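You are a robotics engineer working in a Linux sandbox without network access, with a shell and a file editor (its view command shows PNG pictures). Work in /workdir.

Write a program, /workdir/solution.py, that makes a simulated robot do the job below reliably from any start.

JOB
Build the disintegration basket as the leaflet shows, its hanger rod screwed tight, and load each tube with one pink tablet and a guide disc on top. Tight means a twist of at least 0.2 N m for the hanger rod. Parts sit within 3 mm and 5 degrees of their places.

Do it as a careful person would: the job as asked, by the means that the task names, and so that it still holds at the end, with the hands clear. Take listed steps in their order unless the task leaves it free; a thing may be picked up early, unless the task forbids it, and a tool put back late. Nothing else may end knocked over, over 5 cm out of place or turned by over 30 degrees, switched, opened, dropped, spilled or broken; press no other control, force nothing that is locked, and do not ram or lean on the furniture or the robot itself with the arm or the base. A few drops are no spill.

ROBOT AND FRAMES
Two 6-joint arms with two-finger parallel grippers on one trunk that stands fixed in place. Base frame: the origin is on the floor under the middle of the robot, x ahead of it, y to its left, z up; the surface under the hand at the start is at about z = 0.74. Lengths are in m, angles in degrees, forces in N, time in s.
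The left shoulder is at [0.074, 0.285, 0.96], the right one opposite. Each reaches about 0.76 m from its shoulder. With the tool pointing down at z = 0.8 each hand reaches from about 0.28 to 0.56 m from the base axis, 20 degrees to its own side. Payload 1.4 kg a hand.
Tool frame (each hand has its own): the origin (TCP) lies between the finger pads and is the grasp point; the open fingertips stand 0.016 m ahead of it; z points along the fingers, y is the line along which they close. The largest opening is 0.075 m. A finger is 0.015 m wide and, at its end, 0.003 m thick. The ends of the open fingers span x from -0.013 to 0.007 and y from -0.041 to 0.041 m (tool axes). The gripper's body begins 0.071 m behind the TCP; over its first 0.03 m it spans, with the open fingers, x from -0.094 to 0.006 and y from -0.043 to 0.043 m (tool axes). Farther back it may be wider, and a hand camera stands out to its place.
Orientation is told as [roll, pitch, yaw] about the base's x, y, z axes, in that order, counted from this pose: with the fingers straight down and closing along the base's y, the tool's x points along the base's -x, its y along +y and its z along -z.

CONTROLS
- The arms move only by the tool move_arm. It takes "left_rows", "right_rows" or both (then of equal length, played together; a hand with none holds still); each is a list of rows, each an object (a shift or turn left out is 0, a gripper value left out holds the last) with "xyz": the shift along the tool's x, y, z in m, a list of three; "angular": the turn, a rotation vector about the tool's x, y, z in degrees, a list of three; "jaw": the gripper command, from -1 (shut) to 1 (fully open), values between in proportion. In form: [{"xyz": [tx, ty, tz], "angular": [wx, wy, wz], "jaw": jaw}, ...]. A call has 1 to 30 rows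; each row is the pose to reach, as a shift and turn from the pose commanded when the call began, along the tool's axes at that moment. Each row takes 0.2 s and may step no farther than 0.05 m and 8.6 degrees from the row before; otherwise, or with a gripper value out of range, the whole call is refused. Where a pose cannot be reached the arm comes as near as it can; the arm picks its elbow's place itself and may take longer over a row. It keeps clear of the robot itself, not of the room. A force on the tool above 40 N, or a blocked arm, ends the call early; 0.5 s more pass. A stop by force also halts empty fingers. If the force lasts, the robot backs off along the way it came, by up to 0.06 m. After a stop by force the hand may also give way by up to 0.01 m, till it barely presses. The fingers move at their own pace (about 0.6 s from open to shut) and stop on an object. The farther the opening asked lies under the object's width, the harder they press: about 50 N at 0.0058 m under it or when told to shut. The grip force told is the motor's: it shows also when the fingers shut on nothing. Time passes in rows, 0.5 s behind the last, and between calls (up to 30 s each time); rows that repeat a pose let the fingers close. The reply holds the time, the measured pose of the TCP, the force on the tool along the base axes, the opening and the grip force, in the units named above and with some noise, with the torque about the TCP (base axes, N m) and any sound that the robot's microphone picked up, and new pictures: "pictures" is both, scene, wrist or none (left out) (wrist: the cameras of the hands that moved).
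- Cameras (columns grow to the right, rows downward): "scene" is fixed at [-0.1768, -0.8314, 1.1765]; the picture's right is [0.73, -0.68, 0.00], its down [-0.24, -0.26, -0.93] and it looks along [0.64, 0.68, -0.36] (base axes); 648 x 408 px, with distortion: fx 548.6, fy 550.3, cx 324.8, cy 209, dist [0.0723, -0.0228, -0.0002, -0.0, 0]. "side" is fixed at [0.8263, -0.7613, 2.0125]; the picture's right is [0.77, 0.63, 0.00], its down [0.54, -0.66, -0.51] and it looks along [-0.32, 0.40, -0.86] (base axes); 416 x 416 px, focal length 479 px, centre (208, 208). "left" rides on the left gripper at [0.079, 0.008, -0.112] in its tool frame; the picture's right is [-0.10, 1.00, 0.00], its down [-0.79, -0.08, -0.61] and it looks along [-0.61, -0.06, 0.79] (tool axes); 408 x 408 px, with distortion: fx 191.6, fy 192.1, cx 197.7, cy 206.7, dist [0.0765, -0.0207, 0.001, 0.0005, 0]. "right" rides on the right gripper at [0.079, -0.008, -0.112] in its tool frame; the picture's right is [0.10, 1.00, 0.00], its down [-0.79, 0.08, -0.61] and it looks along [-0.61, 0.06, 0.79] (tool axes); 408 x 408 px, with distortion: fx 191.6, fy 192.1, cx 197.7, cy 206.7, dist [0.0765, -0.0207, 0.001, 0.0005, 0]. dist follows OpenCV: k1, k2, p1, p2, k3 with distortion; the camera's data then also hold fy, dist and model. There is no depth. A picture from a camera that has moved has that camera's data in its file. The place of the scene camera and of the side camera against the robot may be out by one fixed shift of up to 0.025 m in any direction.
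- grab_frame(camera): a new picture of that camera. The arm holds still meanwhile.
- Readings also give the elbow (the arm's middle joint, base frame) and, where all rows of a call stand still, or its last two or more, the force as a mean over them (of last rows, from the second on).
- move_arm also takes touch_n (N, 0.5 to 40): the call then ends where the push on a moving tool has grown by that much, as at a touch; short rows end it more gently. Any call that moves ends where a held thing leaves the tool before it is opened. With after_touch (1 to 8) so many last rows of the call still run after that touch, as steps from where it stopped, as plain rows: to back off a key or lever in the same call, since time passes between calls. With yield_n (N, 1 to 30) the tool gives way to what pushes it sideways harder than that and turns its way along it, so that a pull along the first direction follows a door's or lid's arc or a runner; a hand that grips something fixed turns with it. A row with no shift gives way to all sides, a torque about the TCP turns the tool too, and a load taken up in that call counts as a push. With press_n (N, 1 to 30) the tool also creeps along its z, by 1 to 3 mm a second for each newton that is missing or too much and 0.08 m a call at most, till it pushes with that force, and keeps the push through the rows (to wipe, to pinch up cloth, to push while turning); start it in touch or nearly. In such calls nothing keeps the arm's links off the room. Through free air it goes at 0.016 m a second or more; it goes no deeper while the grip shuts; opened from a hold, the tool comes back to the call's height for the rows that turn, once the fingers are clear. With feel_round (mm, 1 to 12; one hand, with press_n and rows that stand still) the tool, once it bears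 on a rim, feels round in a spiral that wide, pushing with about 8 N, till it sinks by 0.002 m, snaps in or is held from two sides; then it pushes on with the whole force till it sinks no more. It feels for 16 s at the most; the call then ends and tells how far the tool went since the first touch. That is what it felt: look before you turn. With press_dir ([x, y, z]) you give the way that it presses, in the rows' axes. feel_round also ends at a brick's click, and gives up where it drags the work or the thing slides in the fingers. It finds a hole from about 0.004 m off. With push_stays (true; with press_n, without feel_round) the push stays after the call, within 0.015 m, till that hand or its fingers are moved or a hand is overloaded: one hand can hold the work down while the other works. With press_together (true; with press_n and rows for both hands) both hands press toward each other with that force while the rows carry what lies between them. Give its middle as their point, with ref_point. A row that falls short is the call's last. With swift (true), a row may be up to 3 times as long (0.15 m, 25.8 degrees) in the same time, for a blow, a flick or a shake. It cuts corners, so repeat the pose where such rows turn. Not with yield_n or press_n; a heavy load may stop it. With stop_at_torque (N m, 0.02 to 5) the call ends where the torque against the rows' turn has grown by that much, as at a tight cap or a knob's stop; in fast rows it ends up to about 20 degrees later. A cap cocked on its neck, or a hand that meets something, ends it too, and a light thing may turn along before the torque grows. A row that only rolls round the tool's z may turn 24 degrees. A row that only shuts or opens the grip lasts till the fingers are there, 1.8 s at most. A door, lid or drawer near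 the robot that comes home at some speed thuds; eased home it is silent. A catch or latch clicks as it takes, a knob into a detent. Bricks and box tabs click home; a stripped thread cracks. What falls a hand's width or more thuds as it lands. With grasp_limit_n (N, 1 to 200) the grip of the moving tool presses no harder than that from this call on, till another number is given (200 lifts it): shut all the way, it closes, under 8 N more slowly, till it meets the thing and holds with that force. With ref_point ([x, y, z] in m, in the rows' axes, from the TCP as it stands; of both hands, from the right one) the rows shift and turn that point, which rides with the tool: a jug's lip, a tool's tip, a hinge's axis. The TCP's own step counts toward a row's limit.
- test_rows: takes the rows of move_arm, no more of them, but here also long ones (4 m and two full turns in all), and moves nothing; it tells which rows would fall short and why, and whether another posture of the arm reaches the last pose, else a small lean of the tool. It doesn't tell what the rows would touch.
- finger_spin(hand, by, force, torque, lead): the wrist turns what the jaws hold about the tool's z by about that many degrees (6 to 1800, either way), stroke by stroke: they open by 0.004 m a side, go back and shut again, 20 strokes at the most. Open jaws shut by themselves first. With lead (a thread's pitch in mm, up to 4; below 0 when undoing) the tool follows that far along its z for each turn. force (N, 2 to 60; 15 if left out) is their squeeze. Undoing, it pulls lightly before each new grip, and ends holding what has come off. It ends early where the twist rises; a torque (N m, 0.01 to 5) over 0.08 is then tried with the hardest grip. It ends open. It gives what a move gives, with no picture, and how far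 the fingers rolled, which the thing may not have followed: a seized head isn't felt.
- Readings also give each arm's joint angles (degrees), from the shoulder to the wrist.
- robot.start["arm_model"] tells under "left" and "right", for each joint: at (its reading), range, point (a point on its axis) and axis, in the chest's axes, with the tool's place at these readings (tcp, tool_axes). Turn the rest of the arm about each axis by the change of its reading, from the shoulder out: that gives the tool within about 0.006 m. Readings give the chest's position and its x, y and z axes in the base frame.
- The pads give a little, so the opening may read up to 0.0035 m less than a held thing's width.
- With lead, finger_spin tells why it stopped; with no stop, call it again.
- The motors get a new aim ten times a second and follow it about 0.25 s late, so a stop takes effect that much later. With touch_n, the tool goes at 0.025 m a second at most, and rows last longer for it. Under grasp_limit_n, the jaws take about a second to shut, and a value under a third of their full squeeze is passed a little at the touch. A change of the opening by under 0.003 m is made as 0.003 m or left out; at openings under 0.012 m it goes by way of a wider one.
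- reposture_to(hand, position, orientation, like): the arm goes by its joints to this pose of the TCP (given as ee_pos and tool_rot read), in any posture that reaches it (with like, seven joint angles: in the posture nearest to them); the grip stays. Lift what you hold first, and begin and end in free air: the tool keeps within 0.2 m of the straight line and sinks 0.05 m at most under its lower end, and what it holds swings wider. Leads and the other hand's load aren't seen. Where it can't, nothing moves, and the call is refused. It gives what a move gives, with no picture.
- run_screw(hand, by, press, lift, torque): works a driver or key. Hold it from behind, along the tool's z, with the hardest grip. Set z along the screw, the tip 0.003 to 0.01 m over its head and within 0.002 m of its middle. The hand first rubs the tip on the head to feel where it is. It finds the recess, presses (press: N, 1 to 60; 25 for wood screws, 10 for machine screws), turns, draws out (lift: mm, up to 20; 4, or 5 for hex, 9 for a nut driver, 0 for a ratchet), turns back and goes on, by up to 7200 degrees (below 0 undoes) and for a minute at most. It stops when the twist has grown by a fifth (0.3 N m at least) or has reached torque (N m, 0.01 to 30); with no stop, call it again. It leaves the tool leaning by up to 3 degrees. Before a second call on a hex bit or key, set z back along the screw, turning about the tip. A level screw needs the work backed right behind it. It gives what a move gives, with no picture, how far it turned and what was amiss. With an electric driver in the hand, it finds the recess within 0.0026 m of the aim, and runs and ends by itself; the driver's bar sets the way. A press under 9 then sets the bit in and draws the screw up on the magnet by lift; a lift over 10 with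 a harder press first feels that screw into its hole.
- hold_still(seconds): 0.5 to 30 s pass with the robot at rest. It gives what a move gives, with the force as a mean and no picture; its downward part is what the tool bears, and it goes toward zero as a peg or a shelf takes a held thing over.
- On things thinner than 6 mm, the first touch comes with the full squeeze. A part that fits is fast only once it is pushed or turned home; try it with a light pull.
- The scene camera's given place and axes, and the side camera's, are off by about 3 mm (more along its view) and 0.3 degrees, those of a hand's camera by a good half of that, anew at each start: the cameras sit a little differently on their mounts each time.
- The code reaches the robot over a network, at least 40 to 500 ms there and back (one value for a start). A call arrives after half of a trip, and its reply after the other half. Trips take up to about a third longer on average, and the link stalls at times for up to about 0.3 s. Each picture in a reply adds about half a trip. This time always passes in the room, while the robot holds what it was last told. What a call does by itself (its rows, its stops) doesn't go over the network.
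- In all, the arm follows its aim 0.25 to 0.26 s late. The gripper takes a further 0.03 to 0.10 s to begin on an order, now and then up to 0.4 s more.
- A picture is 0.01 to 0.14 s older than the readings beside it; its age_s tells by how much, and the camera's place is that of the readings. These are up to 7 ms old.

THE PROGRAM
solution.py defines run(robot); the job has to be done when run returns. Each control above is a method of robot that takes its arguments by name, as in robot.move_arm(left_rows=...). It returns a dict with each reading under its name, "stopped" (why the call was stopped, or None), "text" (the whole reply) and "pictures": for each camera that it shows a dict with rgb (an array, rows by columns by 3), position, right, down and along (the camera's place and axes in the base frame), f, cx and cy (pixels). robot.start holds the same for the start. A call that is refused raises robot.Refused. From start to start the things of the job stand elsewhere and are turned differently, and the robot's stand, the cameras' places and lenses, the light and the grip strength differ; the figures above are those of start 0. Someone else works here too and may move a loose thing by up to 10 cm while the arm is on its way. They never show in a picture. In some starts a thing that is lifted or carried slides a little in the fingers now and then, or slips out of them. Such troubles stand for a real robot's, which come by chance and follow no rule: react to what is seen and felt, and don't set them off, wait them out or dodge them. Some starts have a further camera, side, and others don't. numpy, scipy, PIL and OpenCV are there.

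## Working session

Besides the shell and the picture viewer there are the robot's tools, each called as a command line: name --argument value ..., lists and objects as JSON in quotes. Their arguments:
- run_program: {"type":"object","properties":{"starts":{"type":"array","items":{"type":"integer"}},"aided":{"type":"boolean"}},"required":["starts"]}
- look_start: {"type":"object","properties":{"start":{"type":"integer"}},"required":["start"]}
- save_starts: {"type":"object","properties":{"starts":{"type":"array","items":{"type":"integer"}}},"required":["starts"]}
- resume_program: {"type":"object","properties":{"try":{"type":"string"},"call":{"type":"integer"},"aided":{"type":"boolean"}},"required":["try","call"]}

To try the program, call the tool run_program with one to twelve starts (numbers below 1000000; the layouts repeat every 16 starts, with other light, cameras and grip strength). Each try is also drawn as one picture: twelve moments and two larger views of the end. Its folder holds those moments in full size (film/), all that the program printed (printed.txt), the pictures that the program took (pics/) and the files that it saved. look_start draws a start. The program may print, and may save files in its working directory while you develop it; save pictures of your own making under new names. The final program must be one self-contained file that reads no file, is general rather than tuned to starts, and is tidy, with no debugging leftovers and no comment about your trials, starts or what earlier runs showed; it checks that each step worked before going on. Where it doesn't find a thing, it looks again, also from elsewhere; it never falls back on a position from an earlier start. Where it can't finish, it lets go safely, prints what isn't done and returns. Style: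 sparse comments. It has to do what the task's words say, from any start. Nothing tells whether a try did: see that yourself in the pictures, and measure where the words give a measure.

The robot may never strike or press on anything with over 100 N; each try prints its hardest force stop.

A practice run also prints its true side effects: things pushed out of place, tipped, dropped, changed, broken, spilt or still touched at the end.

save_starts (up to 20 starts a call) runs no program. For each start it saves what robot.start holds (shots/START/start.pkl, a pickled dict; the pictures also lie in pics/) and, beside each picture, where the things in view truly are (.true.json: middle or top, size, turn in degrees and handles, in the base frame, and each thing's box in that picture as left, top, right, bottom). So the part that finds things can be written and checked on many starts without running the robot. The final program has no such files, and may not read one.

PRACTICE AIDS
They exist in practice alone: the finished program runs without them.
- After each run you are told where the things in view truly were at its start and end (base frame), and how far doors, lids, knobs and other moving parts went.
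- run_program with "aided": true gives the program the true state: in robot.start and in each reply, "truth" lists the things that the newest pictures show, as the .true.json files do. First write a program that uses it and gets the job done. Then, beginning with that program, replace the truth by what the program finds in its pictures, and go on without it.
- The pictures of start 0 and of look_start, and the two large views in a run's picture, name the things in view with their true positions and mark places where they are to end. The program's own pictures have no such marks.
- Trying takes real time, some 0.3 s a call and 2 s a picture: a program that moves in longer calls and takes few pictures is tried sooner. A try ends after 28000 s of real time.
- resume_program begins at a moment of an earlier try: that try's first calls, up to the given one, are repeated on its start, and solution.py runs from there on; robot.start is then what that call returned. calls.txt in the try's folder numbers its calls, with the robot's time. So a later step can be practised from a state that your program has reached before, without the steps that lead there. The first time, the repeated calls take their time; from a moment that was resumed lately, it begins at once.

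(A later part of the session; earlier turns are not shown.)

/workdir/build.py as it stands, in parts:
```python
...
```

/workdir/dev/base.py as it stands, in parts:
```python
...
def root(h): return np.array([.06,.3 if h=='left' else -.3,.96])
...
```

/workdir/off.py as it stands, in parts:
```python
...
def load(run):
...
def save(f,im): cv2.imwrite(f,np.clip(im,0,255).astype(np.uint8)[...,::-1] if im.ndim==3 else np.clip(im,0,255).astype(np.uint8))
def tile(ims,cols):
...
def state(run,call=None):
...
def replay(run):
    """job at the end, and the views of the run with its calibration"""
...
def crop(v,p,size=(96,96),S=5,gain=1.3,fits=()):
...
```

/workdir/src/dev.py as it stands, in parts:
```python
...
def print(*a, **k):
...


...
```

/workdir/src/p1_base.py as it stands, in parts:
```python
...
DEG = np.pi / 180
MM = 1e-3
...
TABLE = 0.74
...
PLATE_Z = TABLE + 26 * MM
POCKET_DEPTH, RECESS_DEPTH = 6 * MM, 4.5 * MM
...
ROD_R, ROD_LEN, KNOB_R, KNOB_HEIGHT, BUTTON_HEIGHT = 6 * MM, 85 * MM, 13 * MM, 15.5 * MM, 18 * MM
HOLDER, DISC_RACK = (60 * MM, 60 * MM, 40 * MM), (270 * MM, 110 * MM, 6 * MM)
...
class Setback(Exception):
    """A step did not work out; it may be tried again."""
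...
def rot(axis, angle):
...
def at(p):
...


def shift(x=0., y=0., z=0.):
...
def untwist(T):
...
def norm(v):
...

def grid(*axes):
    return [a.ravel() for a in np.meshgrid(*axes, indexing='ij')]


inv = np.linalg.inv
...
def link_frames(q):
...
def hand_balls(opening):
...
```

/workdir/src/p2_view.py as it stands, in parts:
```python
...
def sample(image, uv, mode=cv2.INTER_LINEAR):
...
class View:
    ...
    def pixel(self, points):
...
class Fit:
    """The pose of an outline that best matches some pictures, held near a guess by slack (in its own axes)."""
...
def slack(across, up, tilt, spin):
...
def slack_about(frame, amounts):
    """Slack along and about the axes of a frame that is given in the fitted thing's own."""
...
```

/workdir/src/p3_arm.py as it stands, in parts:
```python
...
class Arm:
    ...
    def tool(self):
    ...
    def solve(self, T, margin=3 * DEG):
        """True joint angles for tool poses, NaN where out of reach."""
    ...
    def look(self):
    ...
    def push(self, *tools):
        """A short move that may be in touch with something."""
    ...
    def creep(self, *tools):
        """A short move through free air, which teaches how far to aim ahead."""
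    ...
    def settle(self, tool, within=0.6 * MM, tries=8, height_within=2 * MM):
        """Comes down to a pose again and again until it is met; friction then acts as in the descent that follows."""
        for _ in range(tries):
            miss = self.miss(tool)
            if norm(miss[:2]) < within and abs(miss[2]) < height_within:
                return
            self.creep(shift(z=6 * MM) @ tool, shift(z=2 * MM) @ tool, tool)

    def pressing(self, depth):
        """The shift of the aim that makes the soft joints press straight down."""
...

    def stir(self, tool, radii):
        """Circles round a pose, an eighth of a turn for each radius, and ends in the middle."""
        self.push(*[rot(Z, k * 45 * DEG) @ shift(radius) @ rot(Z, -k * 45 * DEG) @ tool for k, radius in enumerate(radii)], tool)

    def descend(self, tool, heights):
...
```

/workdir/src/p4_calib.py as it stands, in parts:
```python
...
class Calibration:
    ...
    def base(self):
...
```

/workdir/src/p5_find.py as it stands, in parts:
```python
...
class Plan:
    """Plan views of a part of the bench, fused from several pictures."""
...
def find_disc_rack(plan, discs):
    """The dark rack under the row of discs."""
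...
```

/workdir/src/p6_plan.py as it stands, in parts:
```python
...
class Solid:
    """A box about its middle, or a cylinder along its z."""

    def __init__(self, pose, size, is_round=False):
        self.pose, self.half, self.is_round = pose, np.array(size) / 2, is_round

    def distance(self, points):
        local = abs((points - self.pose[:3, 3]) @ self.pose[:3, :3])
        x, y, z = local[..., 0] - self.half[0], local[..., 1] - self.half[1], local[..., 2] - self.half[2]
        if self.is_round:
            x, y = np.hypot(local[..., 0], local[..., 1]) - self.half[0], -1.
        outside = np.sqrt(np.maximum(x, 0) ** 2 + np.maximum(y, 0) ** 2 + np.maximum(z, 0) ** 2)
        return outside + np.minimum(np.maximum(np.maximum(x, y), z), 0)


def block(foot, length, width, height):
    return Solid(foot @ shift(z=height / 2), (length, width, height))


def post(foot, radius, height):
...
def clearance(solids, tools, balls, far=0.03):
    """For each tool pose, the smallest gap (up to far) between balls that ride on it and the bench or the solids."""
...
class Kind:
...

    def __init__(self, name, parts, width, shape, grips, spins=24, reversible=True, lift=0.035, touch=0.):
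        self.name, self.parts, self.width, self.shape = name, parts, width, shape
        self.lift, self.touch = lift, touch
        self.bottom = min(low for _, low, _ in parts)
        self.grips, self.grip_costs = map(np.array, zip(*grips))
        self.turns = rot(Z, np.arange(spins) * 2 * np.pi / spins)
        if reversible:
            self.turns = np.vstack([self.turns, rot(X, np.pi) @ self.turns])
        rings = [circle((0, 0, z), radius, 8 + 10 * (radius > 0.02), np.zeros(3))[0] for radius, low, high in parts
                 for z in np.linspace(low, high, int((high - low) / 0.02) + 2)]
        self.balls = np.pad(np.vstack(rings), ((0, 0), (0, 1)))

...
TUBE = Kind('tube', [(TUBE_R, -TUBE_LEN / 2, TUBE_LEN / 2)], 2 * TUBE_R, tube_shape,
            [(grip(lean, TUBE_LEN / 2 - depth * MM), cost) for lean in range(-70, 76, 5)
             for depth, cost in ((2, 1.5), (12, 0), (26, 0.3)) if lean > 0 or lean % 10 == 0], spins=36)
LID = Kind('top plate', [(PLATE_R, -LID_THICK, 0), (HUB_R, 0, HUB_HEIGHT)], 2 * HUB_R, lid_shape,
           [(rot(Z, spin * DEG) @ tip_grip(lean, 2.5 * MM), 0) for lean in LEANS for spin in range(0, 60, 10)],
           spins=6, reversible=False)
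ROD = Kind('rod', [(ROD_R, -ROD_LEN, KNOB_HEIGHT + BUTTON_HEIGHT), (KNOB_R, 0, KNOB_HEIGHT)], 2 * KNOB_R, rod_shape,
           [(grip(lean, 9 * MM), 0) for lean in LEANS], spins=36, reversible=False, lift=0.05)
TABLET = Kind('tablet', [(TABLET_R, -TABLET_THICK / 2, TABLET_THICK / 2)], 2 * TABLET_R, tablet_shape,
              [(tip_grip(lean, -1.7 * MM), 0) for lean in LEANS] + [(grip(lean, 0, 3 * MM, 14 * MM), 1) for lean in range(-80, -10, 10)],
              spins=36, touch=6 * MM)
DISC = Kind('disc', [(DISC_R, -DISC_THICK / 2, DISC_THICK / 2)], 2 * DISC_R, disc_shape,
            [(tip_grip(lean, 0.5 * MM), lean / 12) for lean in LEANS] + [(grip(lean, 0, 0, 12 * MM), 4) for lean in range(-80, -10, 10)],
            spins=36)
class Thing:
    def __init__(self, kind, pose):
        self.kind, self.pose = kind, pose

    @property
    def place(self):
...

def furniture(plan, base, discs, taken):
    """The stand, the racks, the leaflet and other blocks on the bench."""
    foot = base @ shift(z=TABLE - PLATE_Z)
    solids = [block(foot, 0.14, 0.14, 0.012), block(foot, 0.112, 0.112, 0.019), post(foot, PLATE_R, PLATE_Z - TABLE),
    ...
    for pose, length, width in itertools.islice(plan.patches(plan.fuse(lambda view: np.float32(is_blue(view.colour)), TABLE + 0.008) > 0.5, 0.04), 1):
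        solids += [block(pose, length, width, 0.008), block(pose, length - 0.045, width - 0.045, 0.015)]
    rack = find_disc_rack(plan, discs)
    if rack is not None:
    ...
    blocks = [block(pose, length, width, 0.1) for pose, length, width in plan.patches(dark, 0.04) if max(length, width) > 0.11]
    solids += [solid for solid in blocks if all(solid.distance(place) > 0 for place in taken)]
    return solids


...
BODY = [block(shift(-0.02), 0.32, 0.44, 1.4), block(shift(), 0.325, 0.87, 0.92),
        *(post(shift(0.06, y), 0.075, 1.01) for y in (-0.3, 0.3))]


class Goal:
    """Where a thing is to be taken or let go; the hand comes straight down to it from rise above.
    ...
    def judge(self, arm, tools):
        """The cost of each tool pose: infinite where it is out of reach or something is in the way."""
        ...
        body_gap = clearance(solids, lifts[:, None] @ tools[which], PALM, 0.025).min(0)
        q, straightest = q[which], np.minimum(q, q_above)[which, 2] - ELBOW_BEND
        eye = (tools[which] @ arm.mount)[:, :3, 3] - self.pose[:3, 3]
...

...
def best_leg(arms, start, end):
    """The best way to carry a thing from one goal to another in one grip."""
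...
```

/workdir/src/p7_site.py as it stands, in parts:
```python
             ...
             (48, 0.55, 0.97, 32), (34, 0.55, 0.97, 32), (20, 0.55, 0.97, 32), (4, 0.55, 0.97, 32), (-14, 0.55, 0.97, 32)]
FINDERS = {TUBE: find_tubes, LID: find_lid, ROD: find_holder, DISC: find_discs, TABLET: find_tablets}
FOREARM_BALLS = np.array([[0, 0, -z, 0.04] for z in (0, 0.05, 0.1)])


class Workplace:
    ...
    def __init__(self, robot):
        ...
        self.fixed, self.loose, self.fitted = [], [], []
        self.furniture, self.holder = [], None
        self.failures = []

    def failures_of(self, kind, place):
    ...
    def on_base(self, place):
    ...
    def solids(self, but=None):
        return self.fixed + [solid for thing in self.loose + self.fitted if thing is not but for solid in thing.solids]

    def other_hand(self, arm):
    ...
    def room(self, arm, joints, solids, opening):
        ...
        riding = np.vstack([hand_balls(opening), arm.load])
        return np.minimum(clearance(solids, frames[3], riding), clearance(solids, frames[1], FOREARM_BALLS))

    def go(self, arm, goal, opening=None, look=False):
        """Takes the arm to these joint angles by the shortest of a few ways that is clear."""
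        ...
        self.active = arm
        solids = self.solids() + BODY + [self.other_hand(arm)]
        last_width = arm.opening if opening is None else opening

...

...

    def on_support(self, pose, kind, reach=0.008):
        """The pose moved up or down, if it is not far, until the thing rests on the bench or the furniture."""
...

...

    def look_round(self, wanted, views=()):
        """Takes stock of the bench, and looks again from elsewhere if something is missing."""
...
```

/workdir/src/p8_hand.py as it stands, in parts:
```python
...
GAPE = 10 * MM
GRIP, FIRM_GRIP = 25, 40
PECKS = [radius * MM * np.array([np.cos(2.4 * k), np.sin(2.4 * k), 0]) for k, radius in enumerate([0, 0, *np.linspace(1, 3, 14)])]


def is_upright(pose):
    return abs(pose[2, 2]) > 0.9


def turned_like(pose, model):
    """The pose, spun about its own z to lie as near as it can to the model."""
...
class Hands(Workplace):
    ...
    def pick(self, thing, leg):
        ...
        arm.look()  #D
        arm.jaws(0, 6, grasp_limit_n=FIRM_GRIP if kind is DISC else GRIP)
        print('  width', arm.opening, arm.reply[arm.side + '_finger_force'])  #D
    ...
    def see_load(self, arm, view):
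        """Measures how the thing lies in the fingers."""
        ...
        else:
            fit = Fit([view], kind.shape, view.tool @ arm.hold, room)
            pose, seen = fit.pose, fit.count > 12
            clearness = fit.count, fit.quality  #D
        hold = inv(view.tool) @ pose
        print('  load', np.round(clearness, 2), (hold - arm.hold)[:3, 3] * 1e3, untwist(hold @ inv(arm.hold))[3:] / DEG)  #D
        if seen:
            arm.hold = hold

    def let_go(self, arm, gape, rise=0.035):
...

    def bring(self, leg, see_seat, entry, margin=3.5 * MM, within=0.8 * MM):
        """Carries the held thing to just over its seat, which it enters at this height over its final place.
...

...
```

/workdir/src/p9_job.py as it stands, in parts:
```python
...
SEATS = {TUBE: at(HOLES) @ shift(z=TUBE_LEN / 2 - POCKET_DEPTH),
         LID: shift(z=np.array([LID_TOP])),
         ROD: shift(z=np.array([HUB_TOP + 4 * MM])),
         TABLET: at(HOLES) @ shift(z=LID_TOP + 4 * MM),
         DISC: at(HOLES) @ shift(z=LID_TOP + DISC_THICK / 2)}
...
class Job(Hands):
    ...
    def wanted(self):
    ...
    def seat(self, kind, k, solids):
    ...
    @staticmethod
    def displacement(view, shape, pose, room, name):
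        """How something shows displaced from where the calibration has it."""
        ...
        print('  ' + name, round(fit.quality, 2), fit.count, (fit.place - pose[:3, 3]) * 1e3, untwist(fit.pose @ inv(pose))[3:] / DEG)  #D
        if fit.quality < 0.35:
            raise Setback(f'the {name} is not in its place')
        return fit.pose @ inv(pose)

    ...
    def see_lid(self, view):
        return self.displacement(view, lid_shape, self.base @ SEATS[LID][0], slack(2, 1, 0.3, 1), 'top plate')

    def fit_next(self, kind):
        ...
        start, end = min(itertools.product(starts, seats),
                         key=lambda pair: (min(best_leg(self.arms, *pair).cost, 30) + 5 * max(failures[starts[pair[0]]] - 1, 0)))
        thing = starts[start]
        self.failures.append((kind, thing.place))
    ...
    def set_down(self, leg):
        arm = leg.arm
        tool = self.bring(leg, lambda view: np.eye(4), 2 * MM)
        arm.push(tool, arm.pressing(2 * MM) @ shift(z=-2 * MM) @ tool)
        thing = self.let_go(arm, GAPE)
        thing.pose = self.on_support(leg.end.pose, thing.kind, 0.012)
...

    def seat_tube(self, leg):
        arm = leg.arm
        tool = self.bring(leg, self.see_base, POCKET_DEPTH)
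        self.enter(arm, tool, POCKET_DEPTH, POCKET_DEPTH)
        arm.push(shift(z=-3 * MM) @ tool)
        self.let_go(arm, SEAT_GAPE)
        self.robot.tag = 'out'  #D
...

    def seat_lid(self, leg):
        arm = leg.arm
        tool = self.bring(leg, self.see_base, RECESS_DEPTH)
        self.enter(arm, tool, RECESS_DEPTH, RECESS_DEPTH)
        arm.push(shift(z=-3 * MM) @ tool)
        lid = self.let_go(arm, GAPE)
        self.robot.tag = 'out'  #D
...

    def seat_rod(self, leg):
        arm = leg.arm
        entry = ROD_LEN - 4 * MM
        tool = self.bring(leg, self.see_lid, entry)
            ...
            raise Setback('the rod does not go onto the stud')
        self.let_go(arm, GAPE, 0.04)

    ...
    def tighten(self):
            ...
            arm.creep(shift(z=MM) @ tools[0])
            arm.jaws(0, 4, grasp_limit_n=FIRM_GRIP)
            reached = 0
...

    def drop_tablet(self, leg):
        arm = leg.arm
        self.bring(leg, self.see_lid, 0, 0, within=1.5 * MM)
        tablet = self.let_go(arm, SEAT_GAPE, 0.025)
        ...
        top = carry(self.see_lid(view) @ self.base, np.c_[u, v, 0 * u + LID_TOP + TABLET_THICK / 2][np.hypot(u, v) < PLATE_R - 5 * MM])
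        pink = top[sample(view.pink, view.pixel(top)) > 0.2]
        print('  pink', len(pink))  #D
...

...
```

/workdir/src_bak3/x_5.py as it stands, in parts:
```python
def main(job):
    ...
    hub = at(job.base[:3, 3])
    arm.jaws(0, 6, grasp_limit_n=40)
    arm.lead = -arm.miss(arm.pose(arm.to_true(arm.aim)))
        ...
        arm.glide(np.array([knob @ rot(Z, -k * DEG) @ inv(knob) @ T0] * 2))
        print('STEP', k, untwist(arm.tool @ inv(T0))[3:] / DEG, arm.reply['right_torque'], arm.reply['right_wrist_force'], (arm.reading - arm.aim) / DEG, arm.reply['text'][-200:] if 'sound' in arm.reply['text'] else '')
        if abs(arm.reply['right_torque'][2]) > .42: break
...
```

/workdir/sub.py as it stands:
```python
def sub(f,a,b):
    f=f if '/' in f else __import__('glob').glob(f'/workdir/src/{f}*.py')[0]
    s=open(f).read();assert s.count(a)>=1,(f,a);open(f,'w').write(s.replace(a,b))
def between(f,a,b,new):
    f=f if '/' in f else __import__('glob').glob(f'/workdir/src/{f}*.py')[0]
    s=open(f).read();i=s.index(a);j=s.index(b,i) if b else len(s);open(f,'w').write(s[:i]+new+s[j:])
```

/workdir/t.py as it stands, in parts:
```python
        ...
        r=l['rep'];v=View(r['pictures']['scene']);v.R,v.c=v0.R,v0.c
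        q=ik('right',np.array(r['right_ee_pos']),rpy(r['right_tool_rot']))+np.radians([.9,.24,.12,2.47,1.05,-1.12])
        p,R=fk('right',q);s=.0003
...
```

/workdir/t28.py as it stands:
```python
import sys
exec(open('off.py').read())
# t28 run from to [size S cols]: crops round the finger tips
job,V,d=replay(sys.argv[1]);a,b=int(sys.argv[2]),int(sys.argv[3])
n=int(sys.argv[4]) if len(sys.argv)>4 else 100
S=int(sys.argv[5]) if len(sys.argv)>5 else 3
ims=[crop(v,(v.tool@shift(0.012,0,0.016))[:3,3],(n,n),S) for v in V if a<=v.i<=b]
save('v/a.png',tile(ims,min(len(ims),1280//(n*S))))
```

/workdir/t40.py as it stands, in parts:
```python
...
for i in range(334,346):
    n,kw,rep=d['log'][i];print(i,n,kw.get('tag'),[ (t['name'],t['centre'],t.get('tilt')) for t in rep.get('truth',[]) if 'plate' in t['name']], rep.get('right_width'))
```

```bash
cd /workdir && sed -i "s/^f=Fit.*/t0=[t for t in state('027_start35',330).loose if t.kind is LID][0];f=Fit([a],lid_shape,t0.pose,slack(4,2,1,4),(6,4,3,2,1.5))/" t41.py && python3 t41.py; cat > t42.py <<'E'
import sys
exec(open('off.py').read())
# truth of held things relative to the read tool pose, while held
for run in sys.argv[1:]:
    d=_pickle.load(open(glob.glob(f'/workdir/runs/{run}*/log.pkl')[-1],'rb'))
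    for i,(n,kw,rep) in enumerate(d['log']):
        if rep.get('stopped') and 'torque' not in rep['stopped']: print(run,i+d['first'],kw.get('tag'),rep['stopped'][:150])
        s=[l for l in rep.get('text','').splitlines() if any(k in l for k in('sound','heard','thud','crack','click','slid'))]
        if s: print(run,i+d['first'],kw.get('tag'),s[0][:120])
E
python3 t42.py 027_start32 027_start34 027_start35 027_start40 | cut -c1-200 | head -50
```

```text
top plate 0.91875
-20 34 0.21 [-1.91 -0.03 -0.19] [  0.17 -20.58   0.52] 0.02
-16 29 0.17 [-0.34  0.06 -1.21] [  0.14 -15.07   0.57] 0.01
-12 43 0.26 [ 1.06 -0.14 -0.88] [ 0.24 -9.65  0.51] 0.01
-8 47 0.28 [ 1.32 -0.32 -1.5 ] [ 0.41 -9.11  0.36] 0.01
-4 44 0.26 [ 1.15 -0.15 -0.87] [ 0.41 -9.33  0.55] 0.01
0 40 0.24 [0.59 0.48 5.56] [ 0.43 -1.56  0.98] 0.01
4 56 0.34 [-0.2   0.55  6.91] [ 0.71  3.41 -0.33] 0.01
8 47 0.29 [-1.    0.25  7.48] [ 0.4   3.97 -0.05] 0.01
12 38 0.24 [-1.63 -0.47  5.66] [ 0.62  7.72 -1.2 ] 0.01
16 29 0.18 [ 1.22 -0.16 -0.31] [-0.13 15.71  0.36] 0.01
20 25 0.16 [ 1.33  0.23 -1.43] [ 0.16 18.79  0.31] 0.01
027_start32 160 gate stopped in row 4 (left hand): the held thing left the tool; the commanded pose is now the measured one
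027_start35 209 gate stopped in row 5 (left hand): the arm was blocked (forearm on something outside); the commanded pose is now the measured one
027_start35 757 at stopped in row 1 (right hand): the force on the tool passed its limit at 40 N (the readings are from after the stop); the commanded pose is now the me
027_start40 553 low heard: thud
```

```bash
cd /workdir && cat > t41.py <<'E'
import sys
exec(open('off.py').read())
job,V,d=replay('027_start35')
a=[v for v in V if v.i==339][0];b=[v for v in V if v.i==342][0]
t0=[t for t in state('027_start35',330).loose if t.kind is LID][0];f=Fit([a],lid_shape,t0.pose,slack(4,2,1,4),(6,4,3,2,1.5))
hold=inv(a.tool)@f.pose
R=[]
for piv,dx,dz in itertools.product(range(-20,21,5),(-4,0,4),(-4,0,4,8,12)):
    g=shift(dx*MM,0,dz*MM)@shift(z=.01)@rot(Y,piv*DEG)@shift(z=-.01)@hold
    room=slack_about(inv(g)@shift(z=.01),np.r_[np.array([3,1,3])*MM,np.array([3,4,3])*DEG])
    h=Fit([b],lid_shape,b.tool@g,room,(4,3,2,1.5));n=inv(b.tool)@h.pose
    R.append((h.count,piv,dx,dz,round(h.quality,2),(n-hold)[:3,3]*1e3,untwist(n@inv(hold))[3:]/DEG))
for r in sorted(R,key=lambda r:-r[0])[:8]: print(*r)
print(hold)
for i in range(750,765):
    n,kw,rep=d['log'][i];print(i,n,kw.get('tag'),rep.get('right_ee_pos'),rep.get('right_wrist_force'),rep.get('right_width'),rep.get('stopped') and 'STOP')
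E
python3 t41.py; grep -i -E "hardest|force" runs/027_start*/printed.txt | head
```

```text
134 -5 4 0 0.77 [2.94 0.07 6.21] [ 0.43 -0.37  0.15]
134 0 4 0 0.77 [2.93 0.09 6.27] [ 0.41 -0.34  0.14]
134 0 4 12 0.77 [2.94 0.06 6.39] [ 0.4  -0.18  0.21]
134 5 0 12 0.77 [2.87 0.1  6.41] [ 0.37 -0.37  0.13]
134 5 4 0 0.77 [2.94 0.09 6.25] [ 0.39 -0.3   0.13]
134 10 4 4 0.77 [2.93 0.09 6.29] [ 0.4  -0.31  0.14]
133 -5 4 8 0.77 [2.89 0.1  6.36] [ 0.4  -0.39  0.12]
133 0 0 8 0.76 [2.88 0.09 6.37] [ 0.38 -0.37  0.12]
[[-0.81 -0.47 -0.35  0.01]
 [-0.5   0.87  0.    0.  ]
 [ 0.3   0.18 -0.94  0.02]
 [ 0.    0.    0.    1.  ]]
750 move_arm hover [0.2501, -0.266, 0.7727] [0.8, -0.6, 0.5] 0.0222 None
751 move_arm hover [0.2503, -0.265, 0.7654] [0.1, -0.4, 1.5] 0.0222 None
752 grab_frame at None None None None
753 move_arm at [0.2503, -0.2646, 0.7615] [-0.3, -0.5, 1.4] 0.0222 None
754 move_arm at [0.25, -0.2644, 0.7585] [-0.5, -0.4, 0.8] 0.0222 None
755 move_arm at [0.2502, -0.2651, 0.7567] [-1.5, 0.0, 13.7] 0.0222 None
756 grab_frame at None None None None
757 move_arm at [0.2483, -0.2643, 0.7577] [0.1, 0.1, 1.0] 0.0113 STOP
758 move_arm at [0.2437, -0.263, 0.791] [0.1, -0.1, -1.6] 0.0121 None
759 move_arm gate [0.4139, -0.0374, 0.9074] [0.9, 1.9, 0.8] 0.0121 None
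760 move_arm gate [0.4159, -0.0402, 0.8899] [4.6, 5.8, 1.2] 0.0121 None
761 move_arm gate [0.4173, -0.0393, 0.8795] [-0.4, -0.7, -0.2] 0.0121 None
762 move_arm gate [0.4165, -0.0391, 0.8728] [-0.3, 0.1, 1.2] 0.0121 None
763 move_arm gate [0.4155, -0.04, 0.8686] [0.2, 0.1, 1.1] 0.0121 None
764 grab_frame low None None None None
```

```bash
cd /workdir && awk '/^DISC/{buf=""} {buf=buf"\n"$0} /^SETBACK the disc was/{print buf}' runs/027_start34/dbg.txt | cut -c1-150; python3 t36.py 027_start34 860 905 disc | cut -c1-260; grep -h stud runs/027*/dbg.txt; cat > t43.py <<'E'
import sys
exec(open('off.py').read())
job=state('027_start35',237)
th=[t for t in job.loose if t.kind is TUBE][0]
g=Goal(TUBE,th.pose,job.solids(th),TUBE.lift,GAPE,2)
leg=best_leg(job.arms[:1],g,job.seat(TUBE,2,job.solids()))
arm=leg.arm;q=arm.solve(shift(z=.035)@leg.pick);print(q/DEG,arm.root[:3,3])
fr=[arm.root@f for f in link_frames(q[None])]
for n,s in [('solids',job.solids())]+[(f'body{k}',[b]) for k,b in enumerate(BODY)]+[('other',[job.other_hand(arm)])]:
    print(n,clearance(s,fr[3],hand_balls(.036)),clearance(s,fr[1],FOREARM_BALLS))
print([a.tool[:3,3] for a in job.arms], fr[1][0,:3,3])
E
python3 t43.py
```

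```text
DISC 4 [ 393.21 -140.12  758.84] ('left', 5.9, True, 25, 25) call 863
  go right 2 -0.0018 [ 234. -403. 1000.] [-30.  -5. 106.  80.   0.   0.]
  go left 3 -0.0041 [ 392. -138.  812.] [-53.  58.  58.  39.   4.   6.]
  sight disc 1.0 28 [-0.44  1.34 -0.07]
   glide [ 0.55 -0.65  2.31 -0.46  0.02 -0.25] lead [-1.5  -0.05 -3.16  0.   -0.    0.  ] 0.0 [5.6, -8.0, 0.2] 
   glide [ 0.12 -0.33 -0.31 -0.29  0.13 -0.25] lead [-1.92  0.44 -4.89  0.   -0.    0.  ] 0.0 [0.6, 0.7, 1.0] 
   glide [-0.76  0.29 -0.11 -0.29  0.13 -0.25] lead [-2.    0.68 -4.65  0.   -0.    0.  ] 0.0 [-0.3, 0.4, 0.3] 
   glide [-1.44  1.21 -4.26 -0.13  0.24 -0.3 ] lead [ 0.29  1.76 -4.57  0.   -0.    0.  ] 0.15 [-0.6, 2.0, -0.6] 
   glide [ 1.2  -2.39  5.43 -0.54 -0.03 -0.24] lead [ 2.22  1.5  -1.37  0.   -0.    0.  ] 0.18 [0.1, -0.4, 1.9] 
  top -0.17409991126511348
   glide [-1.29  0.72 -4.69  0.16  0.53 -0.26] lead [ 2.22  1.5  -1.37  0.   -0.    0.  ] 0.17 [-0.7, 0.5, -1.1] 
  sight disc 1.0 28 [-0.52 -0.81  0.16]
   glide [ 1.11 -0.79  2.54 -0.43  0.03 -0.25] lead [ 2.22  1.5  -1.37  0.   -0.    0.  ] 0.1 [0.5, -1.3, 1.0] 
   glide [ 0.77 -0.15  2.05 -0.43  0.03 -0.16] lead [ 0.82  1.66 -3.28  0.   -0.    0.  ] 0.0 [-0.1, 0.5, 0.1] 
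   glide [ 0.27  0.58  0.46 -0.43  0.03 -0.18] lead [ 0.24  1.77 -4.82  0.   -0.    0.  ] 0.03 [-1.7, 1.4, -0.2] 
  tips 5.603043439549395 [0.27 0.58 0.46]
  width 0.0 0.1
   glide [-1.55  1.01 -9.89  0.53  0.45 -0.14] lead [-0.13  1.22 -5.16  0.   -0.    0.  ] 0.13 [-0.1, 0.3, 0.1] 
SETBACK the disc was missed call 883
860 in [0.] disc(391,-145,759;0) disc(390,-191,759;0) disc(423,-26,771;0) disc(449,-42,771;0) disc(424,5,771;0)
881 at [ 386.7 -144.2  781.9] disc(395,-157,759;0) disc(390,-191,759;0) disc(423,-26,771;0) disc(449,-42,771;0) disc(424,5,771;0)
  stud [8.26 0.64 0.43]
  stud [ 0.85  0.11 -2.79]
  stud [5.04 2.72 2.9 ]
  stud [ 1.86  1.73 -1.68]
[-47.51  -0.26 140.29   5.31  20.79  25.55] [0.06 0.3  0.96]
solids [0.02] [0.03]
body0 [0.03] [-0.03]
body1 [0.03] [0.03]
body2 [0.03] [0.03]
body3 [0.03] [0.03]
other [0.03] [0.03]
[array([0.23, 0.4 , 1.  ]), array([ 0.23, -0.4 ,  1.  ])] [0.21 0.14 1.07]
```

```bash
cd /workdir && cat > t44.py <<'E'
import sys
exec(open('off.py').read())
d=_pickle.load(open(glob.glob(f'/workdir/runs/{sys.argv[1]}*/log.pkl')[-1],'rb'));side=sys.argv[4]
for i,(n,kw,rep) in enumerate(d['log']):
    c=i+d['first']
    if int(sys.argv[2])<=c<=int(sys.argv[3]):
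        print(c,n[:4],kw.get('tag'),round(rep.get('time',0),1),np.array(rep.get(side+'_ee_pos',[0]))*1e3,rep.get(side+'_width'),rep.get(side+'_wrist_force'),list(rep.get('pictures') or []),(rep.get('stopped') or '')[:50],[(np.round(np.array(t['centre'])*1e3).tolist()) for t in rep.get('truth',[]) if any(k in t['name'] for k in sys.argv[5:])][:2])
E
python3 t44.py 027_start34 864 884 left disc; python3 t28.py 027_start34 864 884 100 4
```

```text
864 move hover 1603.8 [ 231.5  397.5 1003. ] 0.0 [0.7, 0.7, 0.3] []  [[391.0, -145.0, 759.0], [390.0, -191.0, 759.0]]
865 move hover 1604.7 [ 231.5  397.5 1003. ] 0.0 [0.4, -0.2, 0.0] []  [[391.0, -145.0, 759.0], [390.0, -191.0, 759.0]]
866 move hover 1609.5 [424.7 -76.4 935.2] 0.031 [-1.9, 1.0, 0.3] []  [[391.0, -145.0, 759.0], [390.0, -191.0, 759.0]]
867 move hover 1612.0 [ 388.8 -144.2  820.5] 0.031 [0.2, -1.3, 0.7] ['left']  [[391.0, -145.0, 759.0], [390.0, -191.0, 759.0]]
868 move hover 1613.3 [ 387.4 -143.8  808.8] 0.031 [5.6, -8.0, 0.2] []  [[391.0, -145.0, 759.0], [390.0, -191.0, 759.0]]
869 move hover 1614.6 [ 386.9 -143.7  796.2] 0.031 [0.6, 0.7, 1.0] []  [[391.0, -145.0, 759.0], [390.0, -191.0, 759.0]]
870 move hover 1615.7 [ 386.  -143.2  789.4] 0.031 [-0.3, 0.4, 0.3] []  [[391.0, -145.0, 759.0], [390.0, -191.0, 759.0]]
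871 move hover 1616.8 [ 386.5 -141.4  789.5] 0.031 [-0.6, 2.0, -0.6] []  [[391.0, -145.0, 759.0], [390.0, -191.0, 759.0]]
872 move hover 1618.9 [ 386.2 -141.6  789.5] 0.0 [-0.3, 0.3, 0.2] []  [[391.0, -145.0, 759.0], [390.0, -191.0, 759.0]]
873 move hover 1620.2 [ 388.2 -143.3  786.2] 0.0 [0.1, -0.4, 1.9] []  [[391.0, -145.0, 759.0], [390.0, -191.0, 759.0]]
874 move hover 1621.5 [ 386.8 -141.7  792.1] 0.0 [-0.7, 0.5, -1.1] []  [[391.0, -145.0, 759.0], [390.0, -191.0, 759.0]]
875 move hover 1623.0 [ 387.1 -141.5  792.2] 0.031 [-0.2, -0.2, 0.0] []  [[391.0, -145.0, 759.0], [390.0, -191.0, 759.0]]
876 grab at 0 [0.] None None ['left']  [[391.0, -145.0, 759.0], [390.0, -191.0, 759.0]]
877 move at 1624.4 [ 388.1 -144.5  791.9] 0.031 [0.5, -1.3, 1.0] []  [[391.0, -145.0, 759.0], [390.0, -191.0, 759.0]]
878 move at 1625.5 [ 387.  -144.5  787.4] 0.031 [-0.1, 0.5, 0.1] []  [[391.0, -145.0, 759.0], [390.0, -191.0, 759.0]]
879 move at 1626.5 [ 386.7 -143.7  782.8] 0.031 [-1.7, 1.4, -0.2] []  [[391.0, -145.0, 759.0], [390.0, -191.0, 759.0]]
880 grab at 0 [0.] None None ['left']  [[391.0, -145.0, 759.0], [390.0, -191.0, 759.0]]
881 move at 1629.5 [ 386.7 -144.2  781.9] 0.0 [-1.0, 2.5, 0.3] []  [[395.0, -157.0, 759.0], [390.0, -191.0, 759.0]]
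882 move at 1631.0 [ 386.7 -144.   781.8] 0.031 [-2.1, 2.3, 0.5] []  [[395.0, -157.0, 759.0], [390.0, -191.0, 759.0]]
883 move at 1632.7 [ 386.1 -141.8  810.9] 0.031 [-0.1, 0.3, 0.1] []  [[395.0, -157.0, 759.0], [390.0, -191.0, 759.0]]
884 move at 1634.2 [ 384.1 -140.1  834.2] 0.031 [0.3, 0.0, -1.2] []  [[395.0, -157.0, 759.0], [390.0, -191.0, 759.0]]
```

View /workdir/v/a.png

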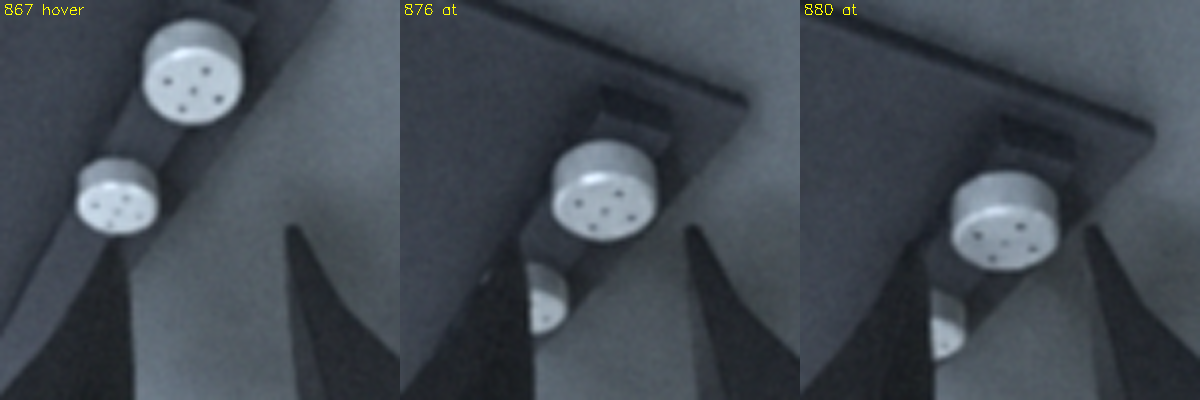

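```bash
cd /workdir && cat > t45.py <<'E'
import sys
exec(open('off.py').read())
job,V,d=replay('027_start35');ims=[]
for v in V:
    if v.i in (759,764,842):
        T=job.base@SEATS[LID][0];f=Fit([v],lid_shape,T,slack(2,1,.3,1));print(v.i,f.quality,f.count,v.opening)
        ims.append(crop(v,T[:3,3],(140,140),3,.9,[(lid_shape,f.pose)]))
save('v/a.png',tile(ims,3))
E
python3 t45.py
```

```text
759 0.5046728971962616 108 0.0121
764 0.2872340425531915 54 0.0121
842 0.3315508021390374 62 0.0109
```

View /workdir/v/a.png

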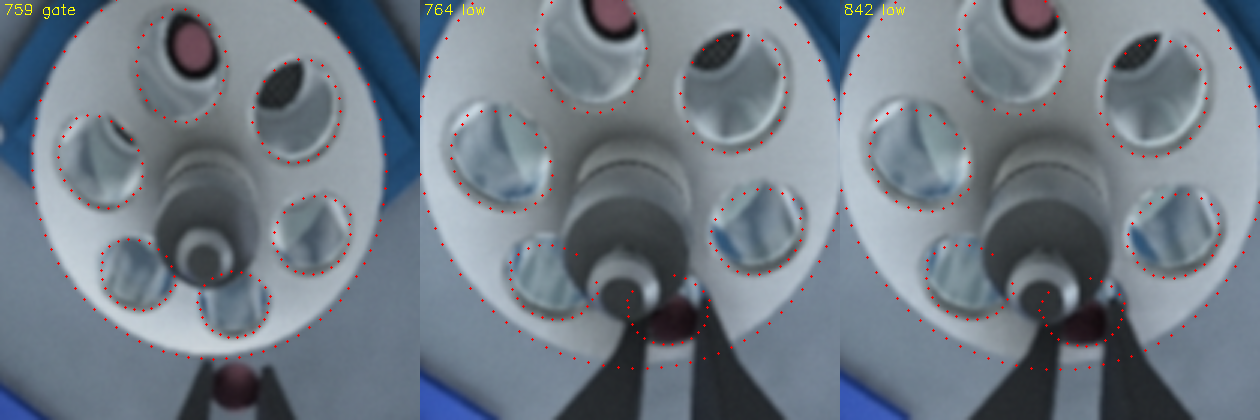

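```bash
cd /workdir && cp -r src src_bak4 && grep -A3 -E "^  stud" runs/027_start32/dbg.txt | cut -c1-150; grep -E "^  top plate" runs/027_start32/dbg.txt | cut -c1-100 | head -12; cat > e.py <<'E'
from sub import *
# ---- arm
sub('p3',"self.creep(shift(z=6 * MM) @ tool, shift(z=2 * MM) @ tool, tool)","self.creep(shift(z=11 * MM) @ tool, shift(z=2 * MM) @ tool, tool)")
sub('p3','''    def stir(self''','''    def sink(self, tool, depths, most):
        """Goes down under a pose by steps, until it is held up by more than most; it then presses and does not slide."""
        held_up = 0.
        for step, depth in zip(np.diff(depths, prepend=0), depths):
            held_up = (held_up + min(step, 3 * MM)) * (held_up > 1.2 * MM)
            self.push(self.pressing(held_up) @ shift(z=held_up - depth) @ tool)
            held_up = self.miss(tool)[2] + depth
            if held_up > most:
                break

    def stir(self''')
# ---- kinds
sub('p6',"lift=0.035, touch=0.):","lift=0.035, touch=0., squeeze=25):")
sub('p6',"self.lift, self.touch = lift, touch","self.lift, self.touch, self.squeeze = lift, touch, squeeze")
sub('p6',"reversible=False, lift=0.05)","reversible=False, lift=0.05, squeeze=50)")
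sub('p6',"""range(-80, -10, 10)],
            spins=36)""","""range(-80, -10, 10)],
            spins=36, squeeze=40)""")
sub('p6','''        *(post(shift(0.06, y), 0.075, 1.01) for y in (-0.3, 0.3))]
''','''        *(post(shift(0.06, y), 0.075, 1.01) for y in (-0.3, 0.3))]
FOREARM_BALLS = np.array([[0, 0, -z, 0.04] for z in (0, 0.05, 0.1)])
''')
sub('p7',"FOREARM_BALLS = np.array([[0, 0, -z, 0.04] for z in (0, 0.05, 0.1)])\n","")
sub('p6',"""        q, straightest = q[which]""","""        body_gap = np.minimum(body_gap, clearance(self.solids, arm.root @ link_frames(q[which])[1], FOREARM_BALLS))
        q, straightest = q[which]""")
sub('p7',"return np.minimum(clearance(solids, frames[3], riding), clearance(solids, frames[1], FOREARM_BALLS))",
 "return np.minimum(clearance(solids + BODY, frames[3], riding), clearance(solids, frames[1], FOREARM_BALLS))")
sub('p7',"solids = self.solids() + BODY + [self.other_hand(arm)]","solids = self.solids() + [self.other_hand(arm)]")
# ---- hands
sub('p8',"GRIP, FIRM_GRIP = 25, 40\n","")
sub('p8',"grasp_limit_n=FIRM_GRIP if kind is DISC else GRIP","grasp_limit_n=kind.squeeze")
sub('p9',"grasp_limit_n=FIRM_GRIP","grasp_limit_n=40")
sub('p8','''PECKS = [''','''SLIDES = [shift(x * MM, 0, z * MM + 0.01) @ rot(Y, turn * DEG) @ shift(z=-0.01)
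          for x, z, turn in itertools.product(range(-8, 9, 4), range(-4, 13, 4), (-8, 0, 8))]
PECKS = [''')
sub('p8','''            fit = Fit([view], kind.shape, view.tool @ arm.hold, room)
''','''            fit = Fit([view], kind.shape, view.tool @ arm.hold, room)
            if kind is not TABLET:
                slid = max((Fit([view], kind.shape, view.tool @ slide @ arm.hold, room) for slide in SLIDES), key=lambda fit: fit.count)
                slid = Fit([view], kind.shape, slid.pose, room)
                print('  slid', fit.count, slid.count, (inv(view.tool) @ slid.pose - arm.hold)[:3, 3] * 1e3, untwist(inv(view.tool) @ slid.pose @ inv(arm.hold))[3:] / DEG)  #D
                fit = slid if slid.count > 1.25 * fit.count + 5 else fit
''')
between('p8',"    def bring(",None,'''    def bring(self, leg):
        """Carries the held thing to high over its seat. Returns its pose in the seat, spun as the grip has it."""
        arm, end = leg.arm, leg.end
        pose = min(end.pose @ end.kind.turns, key=lambda turn: norm(untwist(inv(turn) @ leg.place @ arm.hold)[3:]))
        if end.kind is not LID:
            pose = turned_like(pose, leg.place @ arm.hold)
        self.robot.tag = 'gate'  #D
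        self.go(arm, arm.solve(shift(z=end.rise) @ pose @ inv(arm.hold), 0), look=True)
        return pose

    def line_up(self, leg, pose, see_seat, over, within=0.8 * MM):
        """Looks and corrects until the held thing hangs so far over its seat. Returns the tool pose that puts it home."""
        arm = leg.arm
        for _ in range(5):
            view = arm.look()
            self.robot.tag = 'low'  #D
            self.see_load(arm, view)
            tool = see_seat(view) @ pose @ inv(arm.hold)
            turned = norm(untwist(inv(leg.place) @ tool)[3:5]) > 5 * DEG
            if turned and leg.end.judge(arm, (pose @ inv(arm.hold))[None])[0] == np.inf:
                raise Setback(f'the {arm.held.kind.name} has turned in the fingers')
            miss = arm.miss(over @ tool)
            if norm(miss[:2]) < within and abs(miss[2]) < 2.5 * MM:
                break
            if miss[2] > 6 * MM:
                arm.descend(over @ tool, [h for h in (0.05, 0.02, 0.009, 0.004, 0) if h < miss[2] - 0.002])
            arm.settle(over @ tool, 0.75 * within)
        return tool

    def enter(self, leg, see_seat, entry, depth):
        """Lowers the held thing into a seat whose mouth it meets at this height over its place. Where it lands on the rim,
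        it is lifted, seen anew and tried a little to one side. Returns the tool pose that puts it home."""
        arm, pose = leg.arm, self.bring(leg)
        for aside in PECKS:
            tool = self.line_up(leg, pose, see_seat, at(aside) @ shift(z=entry + 3.5 * MM))
            mouth = at(aside) @ shift(z=entry) @ tool
            arm.sink(mouth, np.arange(MM, depth + 4 * MM, 2 * MM), 5 * MM)
            print('  enter', aside * 1e3, arm.miss(mouth)[:3] * 1e3)  #D
            if arm.miss(mouth)[2] < -0.6 * depth:
                return tool
            self.robot.tag = 'rim'; arm.look()  #D
            arm.creep(shift(z=14 * MM) @ mouth, shift(z=3.5 * MM) @ mouth)
        raise Setback(f'the {arm.held.kind.name} does not go in')
''')
# ---- job
sub('p9',"tool = self.bring(leg, lambda view: np.eye(4), 2 * MM)","tool = self.line_up(leg, self.bring(leg), lambda view: np.eye(4), shift(z=5.5 * MM))")
sub('p9','''        tool = self.bring(leg, self.see_base, POCKET_DEPTH)
        self.enter(arm, tool, POCKET_DEPTH, POCKET_DEPTH)
        arm.push(shift(z=-3 * MM) @ tool)
''','''        self.enter(leg, self.see_base, POCKET_DEPTH, POCKET_DEPTH)
''')
sub('p9','''        tool = self.bring(leg, self.see_base, RECESS_DEPTH)
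        self.enter(arm, tool, RECESS_DEPTH, RECESS_DEPTH)
        arm.push(shift(z=-3 * MM) @ tool)
''','''        self.enter(leg, self.see_base, RECESS_DEPTH, RECESS_DEPTH)
''')
between('p9',"        entry = ROD_LEN - 4 * MM","        self.let_go(arm, GAPE, 0.04)",'''        tool = self.enter(leg, self.see_lid, ROD_LEN - 4 * MM, 8 * MM)
        for aside in PECKS[:8]:
            height = arm.miss(tool)[2]
            arm.sink(at(aside) @ shift(z=height) @ tool, np.r_[np.arange(0.01, height - 0.006, 0.01), height - 0.003, height, height + 0.003], 8 * MM)
            print('  stud', arm.miss(tool)[:3] * 1e3)  #D
            if arm.miss(tool)[2] < 3 * MM:
                break
            arm.push(shift(z=arm.miss(tool)[2] + 14 * MM) @ tool)
        else:
            raise Setback('the rod does not go onto the stud')
''')
sub('p9',"self.bring(leg, self.see_lid, 0, 0, within=1.5 * MM)","self.line_up(leg, self.bring(leg), self.see_lid, np.eye(4), 1.5 * MM)")
sub('p9',"pink = top[sample(view.pink, view.pixel(top)) > 0.2]","pink = top[sample(view.pink / (view.grey + 0.05), view.pixel(top)) > 0.3]")
sub('p9','''        arm = leg.arm
        for _ in range(3):
            tool = self.bring(leg, self.see_lid, 0, 4 * MM)
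''','''        arm, pose = leg.arm, self.bring(leg)
        for _ in range(3):
            tool = self.line_up(leg, pose, self.see_lid, shift(z=4 * MM))
''')
sub('p9',"def displacement(view, shape, pose, room, name):","def displacement(view, shape, pose, room, name, least=0.35):")
sub('p9',"        if fit.quality < 0.35:\n            raise Setback(f'the {name} is not","        if fit.quality < least:\n            raise Setback(f'the {name} is not")
sub('p9',"slack(2, 1, 0.3, 1), 'top plate')","slack(2, 1, 0.3, 1), 'top plate', 0.15)")
E
python3 e.py && python3 build.py dev && echo ok
```

```text
  stud [8.26 0.64 0.43]
   glide [ -3.42  -0.87 -10.42  -0.29   0.94   0.12] lead [-2.2   2.31 -3.56  0.    0.    0.  ] 0.09 [0.6, 0.0, -1.1] 
DUMP 513
  go right 2 -0.0002 [ 545. -117.  916.] [ 18.  49.  50.  64. -18. -44.]
  top plate 0.76 158 [ 0.05 -0.32  0.33] [-0.17  0.06 -0.46]
  top plate 0.79 163 [-0.16 -0.65  0.31] [-0.18  0.04 -0.38]
  top plate 0.77 159 [-0.32 -0.49  0.21] [-0.17  0.09 -0.43]
  top plate 0.76 158 [-0.2  -0.88 -0.07] [-0.14  0.1  -0.43]
  top plate 0.78 161 [-0.08 -0.91  0.23] [-0.26  0.07 -0.48]
  top plate 0.45 91 [ 0.54  0.22 -3.82] [-0.23  0.39 -0.38]
  top plate 0.45 91 [ 0.19  0.12 -4.07] [-0.25  0.32 -0.02]
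  top plate 0.43 86 [-0.31 -0.27 -3.54] [-0.31  0.35 -0.29]
  top plate 0.44 88 [ 0.1   0.32 -3.55] [-0.3   0.37 -0.19]
  top plate 0.43 88 [ 0.17 -0.32 -4.16] [-0.33  0.37 -0.11]
  top plate 0.44 90 [ 0.11 -0.04 -3.85] [-0.27  0.31 -0.2 ]
  top plate 0.46 92 [ 0.63 -0.48 -2.71] [-0.15  0.28 -0.21]
ok
```

```bash
cd /workdir && cat > e.py <<'E'
from sub import *
sub('p6','''    """A box about its middle, or a cylinder along its z."""

    def __init__(self, pose, size, is_round=False):
        self.pose, self.half, self.is_round = pose, np.array(size) / 2, is_round
''','''    """A box about its middle, or a cylinder along its z. One that does not bear only marks room to keep out of."""

    def __init__(self, pose, size, is_round=False, bears=True):
        self.pose, self.half, self.is_round, self.bears = pose, np.array(size) / 2, is_round, bears
''')
sub('p6','''def block(foot, length, width, height):
    return Solid(foot @ shift(z=height / 2), (length, width, height))''','''def block(foot, length, width, height, bears=True):
    return Solid(foot @ shift(z=height / 2), (length, width, height), bears=bears)''')
sub('p6',"width - 0.045, 0.015)]","width - 0.045, 0.015, False)]")
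sub('p7',"self.furniture, self.holder = [], None","self.furniture, self.fences, self.holder = [], [], None")
sub('p7',"return self.fixed + [solid for thing","return self.fixed + self.fences + [solid for thing")
between('p7',"    def on_support(","    def look_round",'''    def support(self, pose, kind, reach=0.008):
        """How far up a thing has to go to rest on the bench or the furniture; None if that is more than reach either way."""
        lifts = np.arange(-reach, reach, 0.25 * MM)
        balls = kind.balls * [0.7, 0.7, 1, 1] if is_upright(pose) else kind.balls
        free = clearance([solid for solid in self.fixed if solid.bears], shift(z=lifts) @ pose, balls) > 0
        return lifts[free.argmax()] if free.any() and not free[0] else None

    def on_support(self, pose, kind, reach=0.008):
        return shift(z=self.support(pose, kind, reach) or 0) @ pose

    def across(self, place):
        return (place - self.base[:3, 3]) @ self.base[:3, 1]

    def likeliest(self, kind, fits, count):
        """The finds that are seen best, lie within the job's part of the bench and rest on something."""
        things = []
        for fit in fits:
            merit = fit.quality - 3 * max(abs(self.across(fit.place)) - OWN_WIDTH, 0)
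            if kind is ROD:
                merit -= not 0.1 < norm((fit.place - self.base[:3, 3])[:2]) < 0.45
            elif self.furniture:
                merit -= 0.3 * (self.support(fit.pose, kind) is None)
            if merit > 0.15 and not self.on_base(fit.place):
                things.append(Thing(kind, fit.pose, merit - 0.1 * self.failures_of(kind, fit.place)))
        return sorted(things, key=lambda thing: -thing.merit)[:count]

    def take_stock(self, views, wanted, furnish):
        """Finds so many loose things of each kind, and if asked also the furniture. Tells whether all were well seen."""
        plan = Plan(views, self.base, -0.27, 0.36, 0.64)
        fits = {kind: FINDERS[kind](plan) for kind, count in wanted.items() if count}
        if furnish:
            self.furniture = []
            things = [thing for kind in fits for thing in self.likeliest(kind, fits[kind], wanted[kind])]
            self.furniture = furniture(plan, self.base, things)
        if ROD in fits and (furnish or self.holder is None or self.failures_of(ROD, self.holder.place)):
            self.holder = next(iter(self.likeliest(ROD, fits[ROD], 1)), self.holder)
        self.fixed = self.furniture + ([Solid(self.holder.pose, HOLDER)] if self.holder else [])
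        things = [thing for kind in fits if kind is not ROD for thing in self.likeliest(kind, fits[kind], wanted[kind])]
        for thing in things:
            thing.pose = self.on_support(thing.pose, thing.kind)
        if wanted[ROD] and self.holder:
            things.append(Thing(ROD, at([*self.holder.place[:2], TABLE + 0.005 + ROD_LEN]), self.holder.merit))
        for kind in fits:  #D
            print(kind.name, [(round(float(f.merit), 2), *(f.place * 1e3).round().astype(int).tolist()) for f in self.likeliest(kind, fits[kind], wanted[kind] + 2)])  #D
        self.loose = [thing for thing in self.loose if self.on_base(thing.place)] + things
        edges = [side * max([OWN_WIDTH + 0.02] + [side * self.across(thing.place) + 0.07 for thing in things]) for side in (-1, 1)]
        self.fences = [block(self.base @ shift(0.1, edge + 0.3 * np.sign(edge), TABLE - PLATE_Z), 0.5, 0.6, 0.12) for edge in edges]
        return all(sum(thing.kind is kind and thing.merit > 0.35 for thing in self.loose) >= count for kind, count in wanted.items())

''')
sub('p7',"FINDERS =","OWN_WIDTH = 0.45  # to either side of the stand; what lies farther out is likely somebody else's\nFINDERS =")
sub('p6','''    def __init__(self, kind, pose):
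        self.kind, self.pose = kind, pose
''','''    def __init__(self, kind, pose, merit=1.):
        self.kind, self.pose, self.merit = kind, pose, merit
''')
sub('p6','def furniture(plan, base, discs, taken):','def furniture(plan, base, things):')
sub('p6','''    rack = find_disc_rack(plan, discs)''','''    discs = [thing.place for thing in things if thing.kind is DISC]
    rack = find_disc_rack(plan, discs)''')
sub('p6',"all(solid.distance(place) > 0 for place in taken)","all(solid.distance(thing.place) > 0 for thing in things)")
sub('p8','''def is_upright(pose):
    return abs(pose[2, 2]) > 0.9


''','')
sub('p1','''def grid(''','''def is_upright(pose):
    return abs(pose[2, 2]) > 0.9


def grid(''')
sub('p9',"+ 5 * max(failures[starts[pair[0]]] - 1, 0)))","+ 5 * max(failures[starts[pair[0]]] - 1, 0)\n                                           + 30 * (starts[pair[0]].merit < 0.35)))")
E
python3 e.py; cat t37.py | head -30; grep -l first_leg t*.py
```

```text
exec(open('off.py').read())
ims=[]
for k in range(16):
    arms,V,C,T=lay(k)
    class P(Plan): CELL=4*MM
    p=P(V,C.base,-0.3,0.4,0.8)
    im=np.dstack([p.fuse(lambda v,c=c:v.colour[...,c].copy(),TABLE+.01) for c in range(3)])
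    im=np.nan_to_num(im)[::-1,::-1]*110;im=np.ascontiguousarray(im)
    for v in (-.6,-.5,.5,.6): im[::4,int((0.8-v)/.004)]=(255,255,0)
    for a in arms:
        r,c=p.cell(a.root[:3,3])[0];cv2.circle(im,(int(im.shape[1]-c),im.shape[0]-3),3,(255,0,0),-1)
    cv2.putText(im,str(k),(3,14),0,.5,(255,255,0),1)
    ims.append(im)
save('v/a.png',tile(ims,3))
t17.py
```

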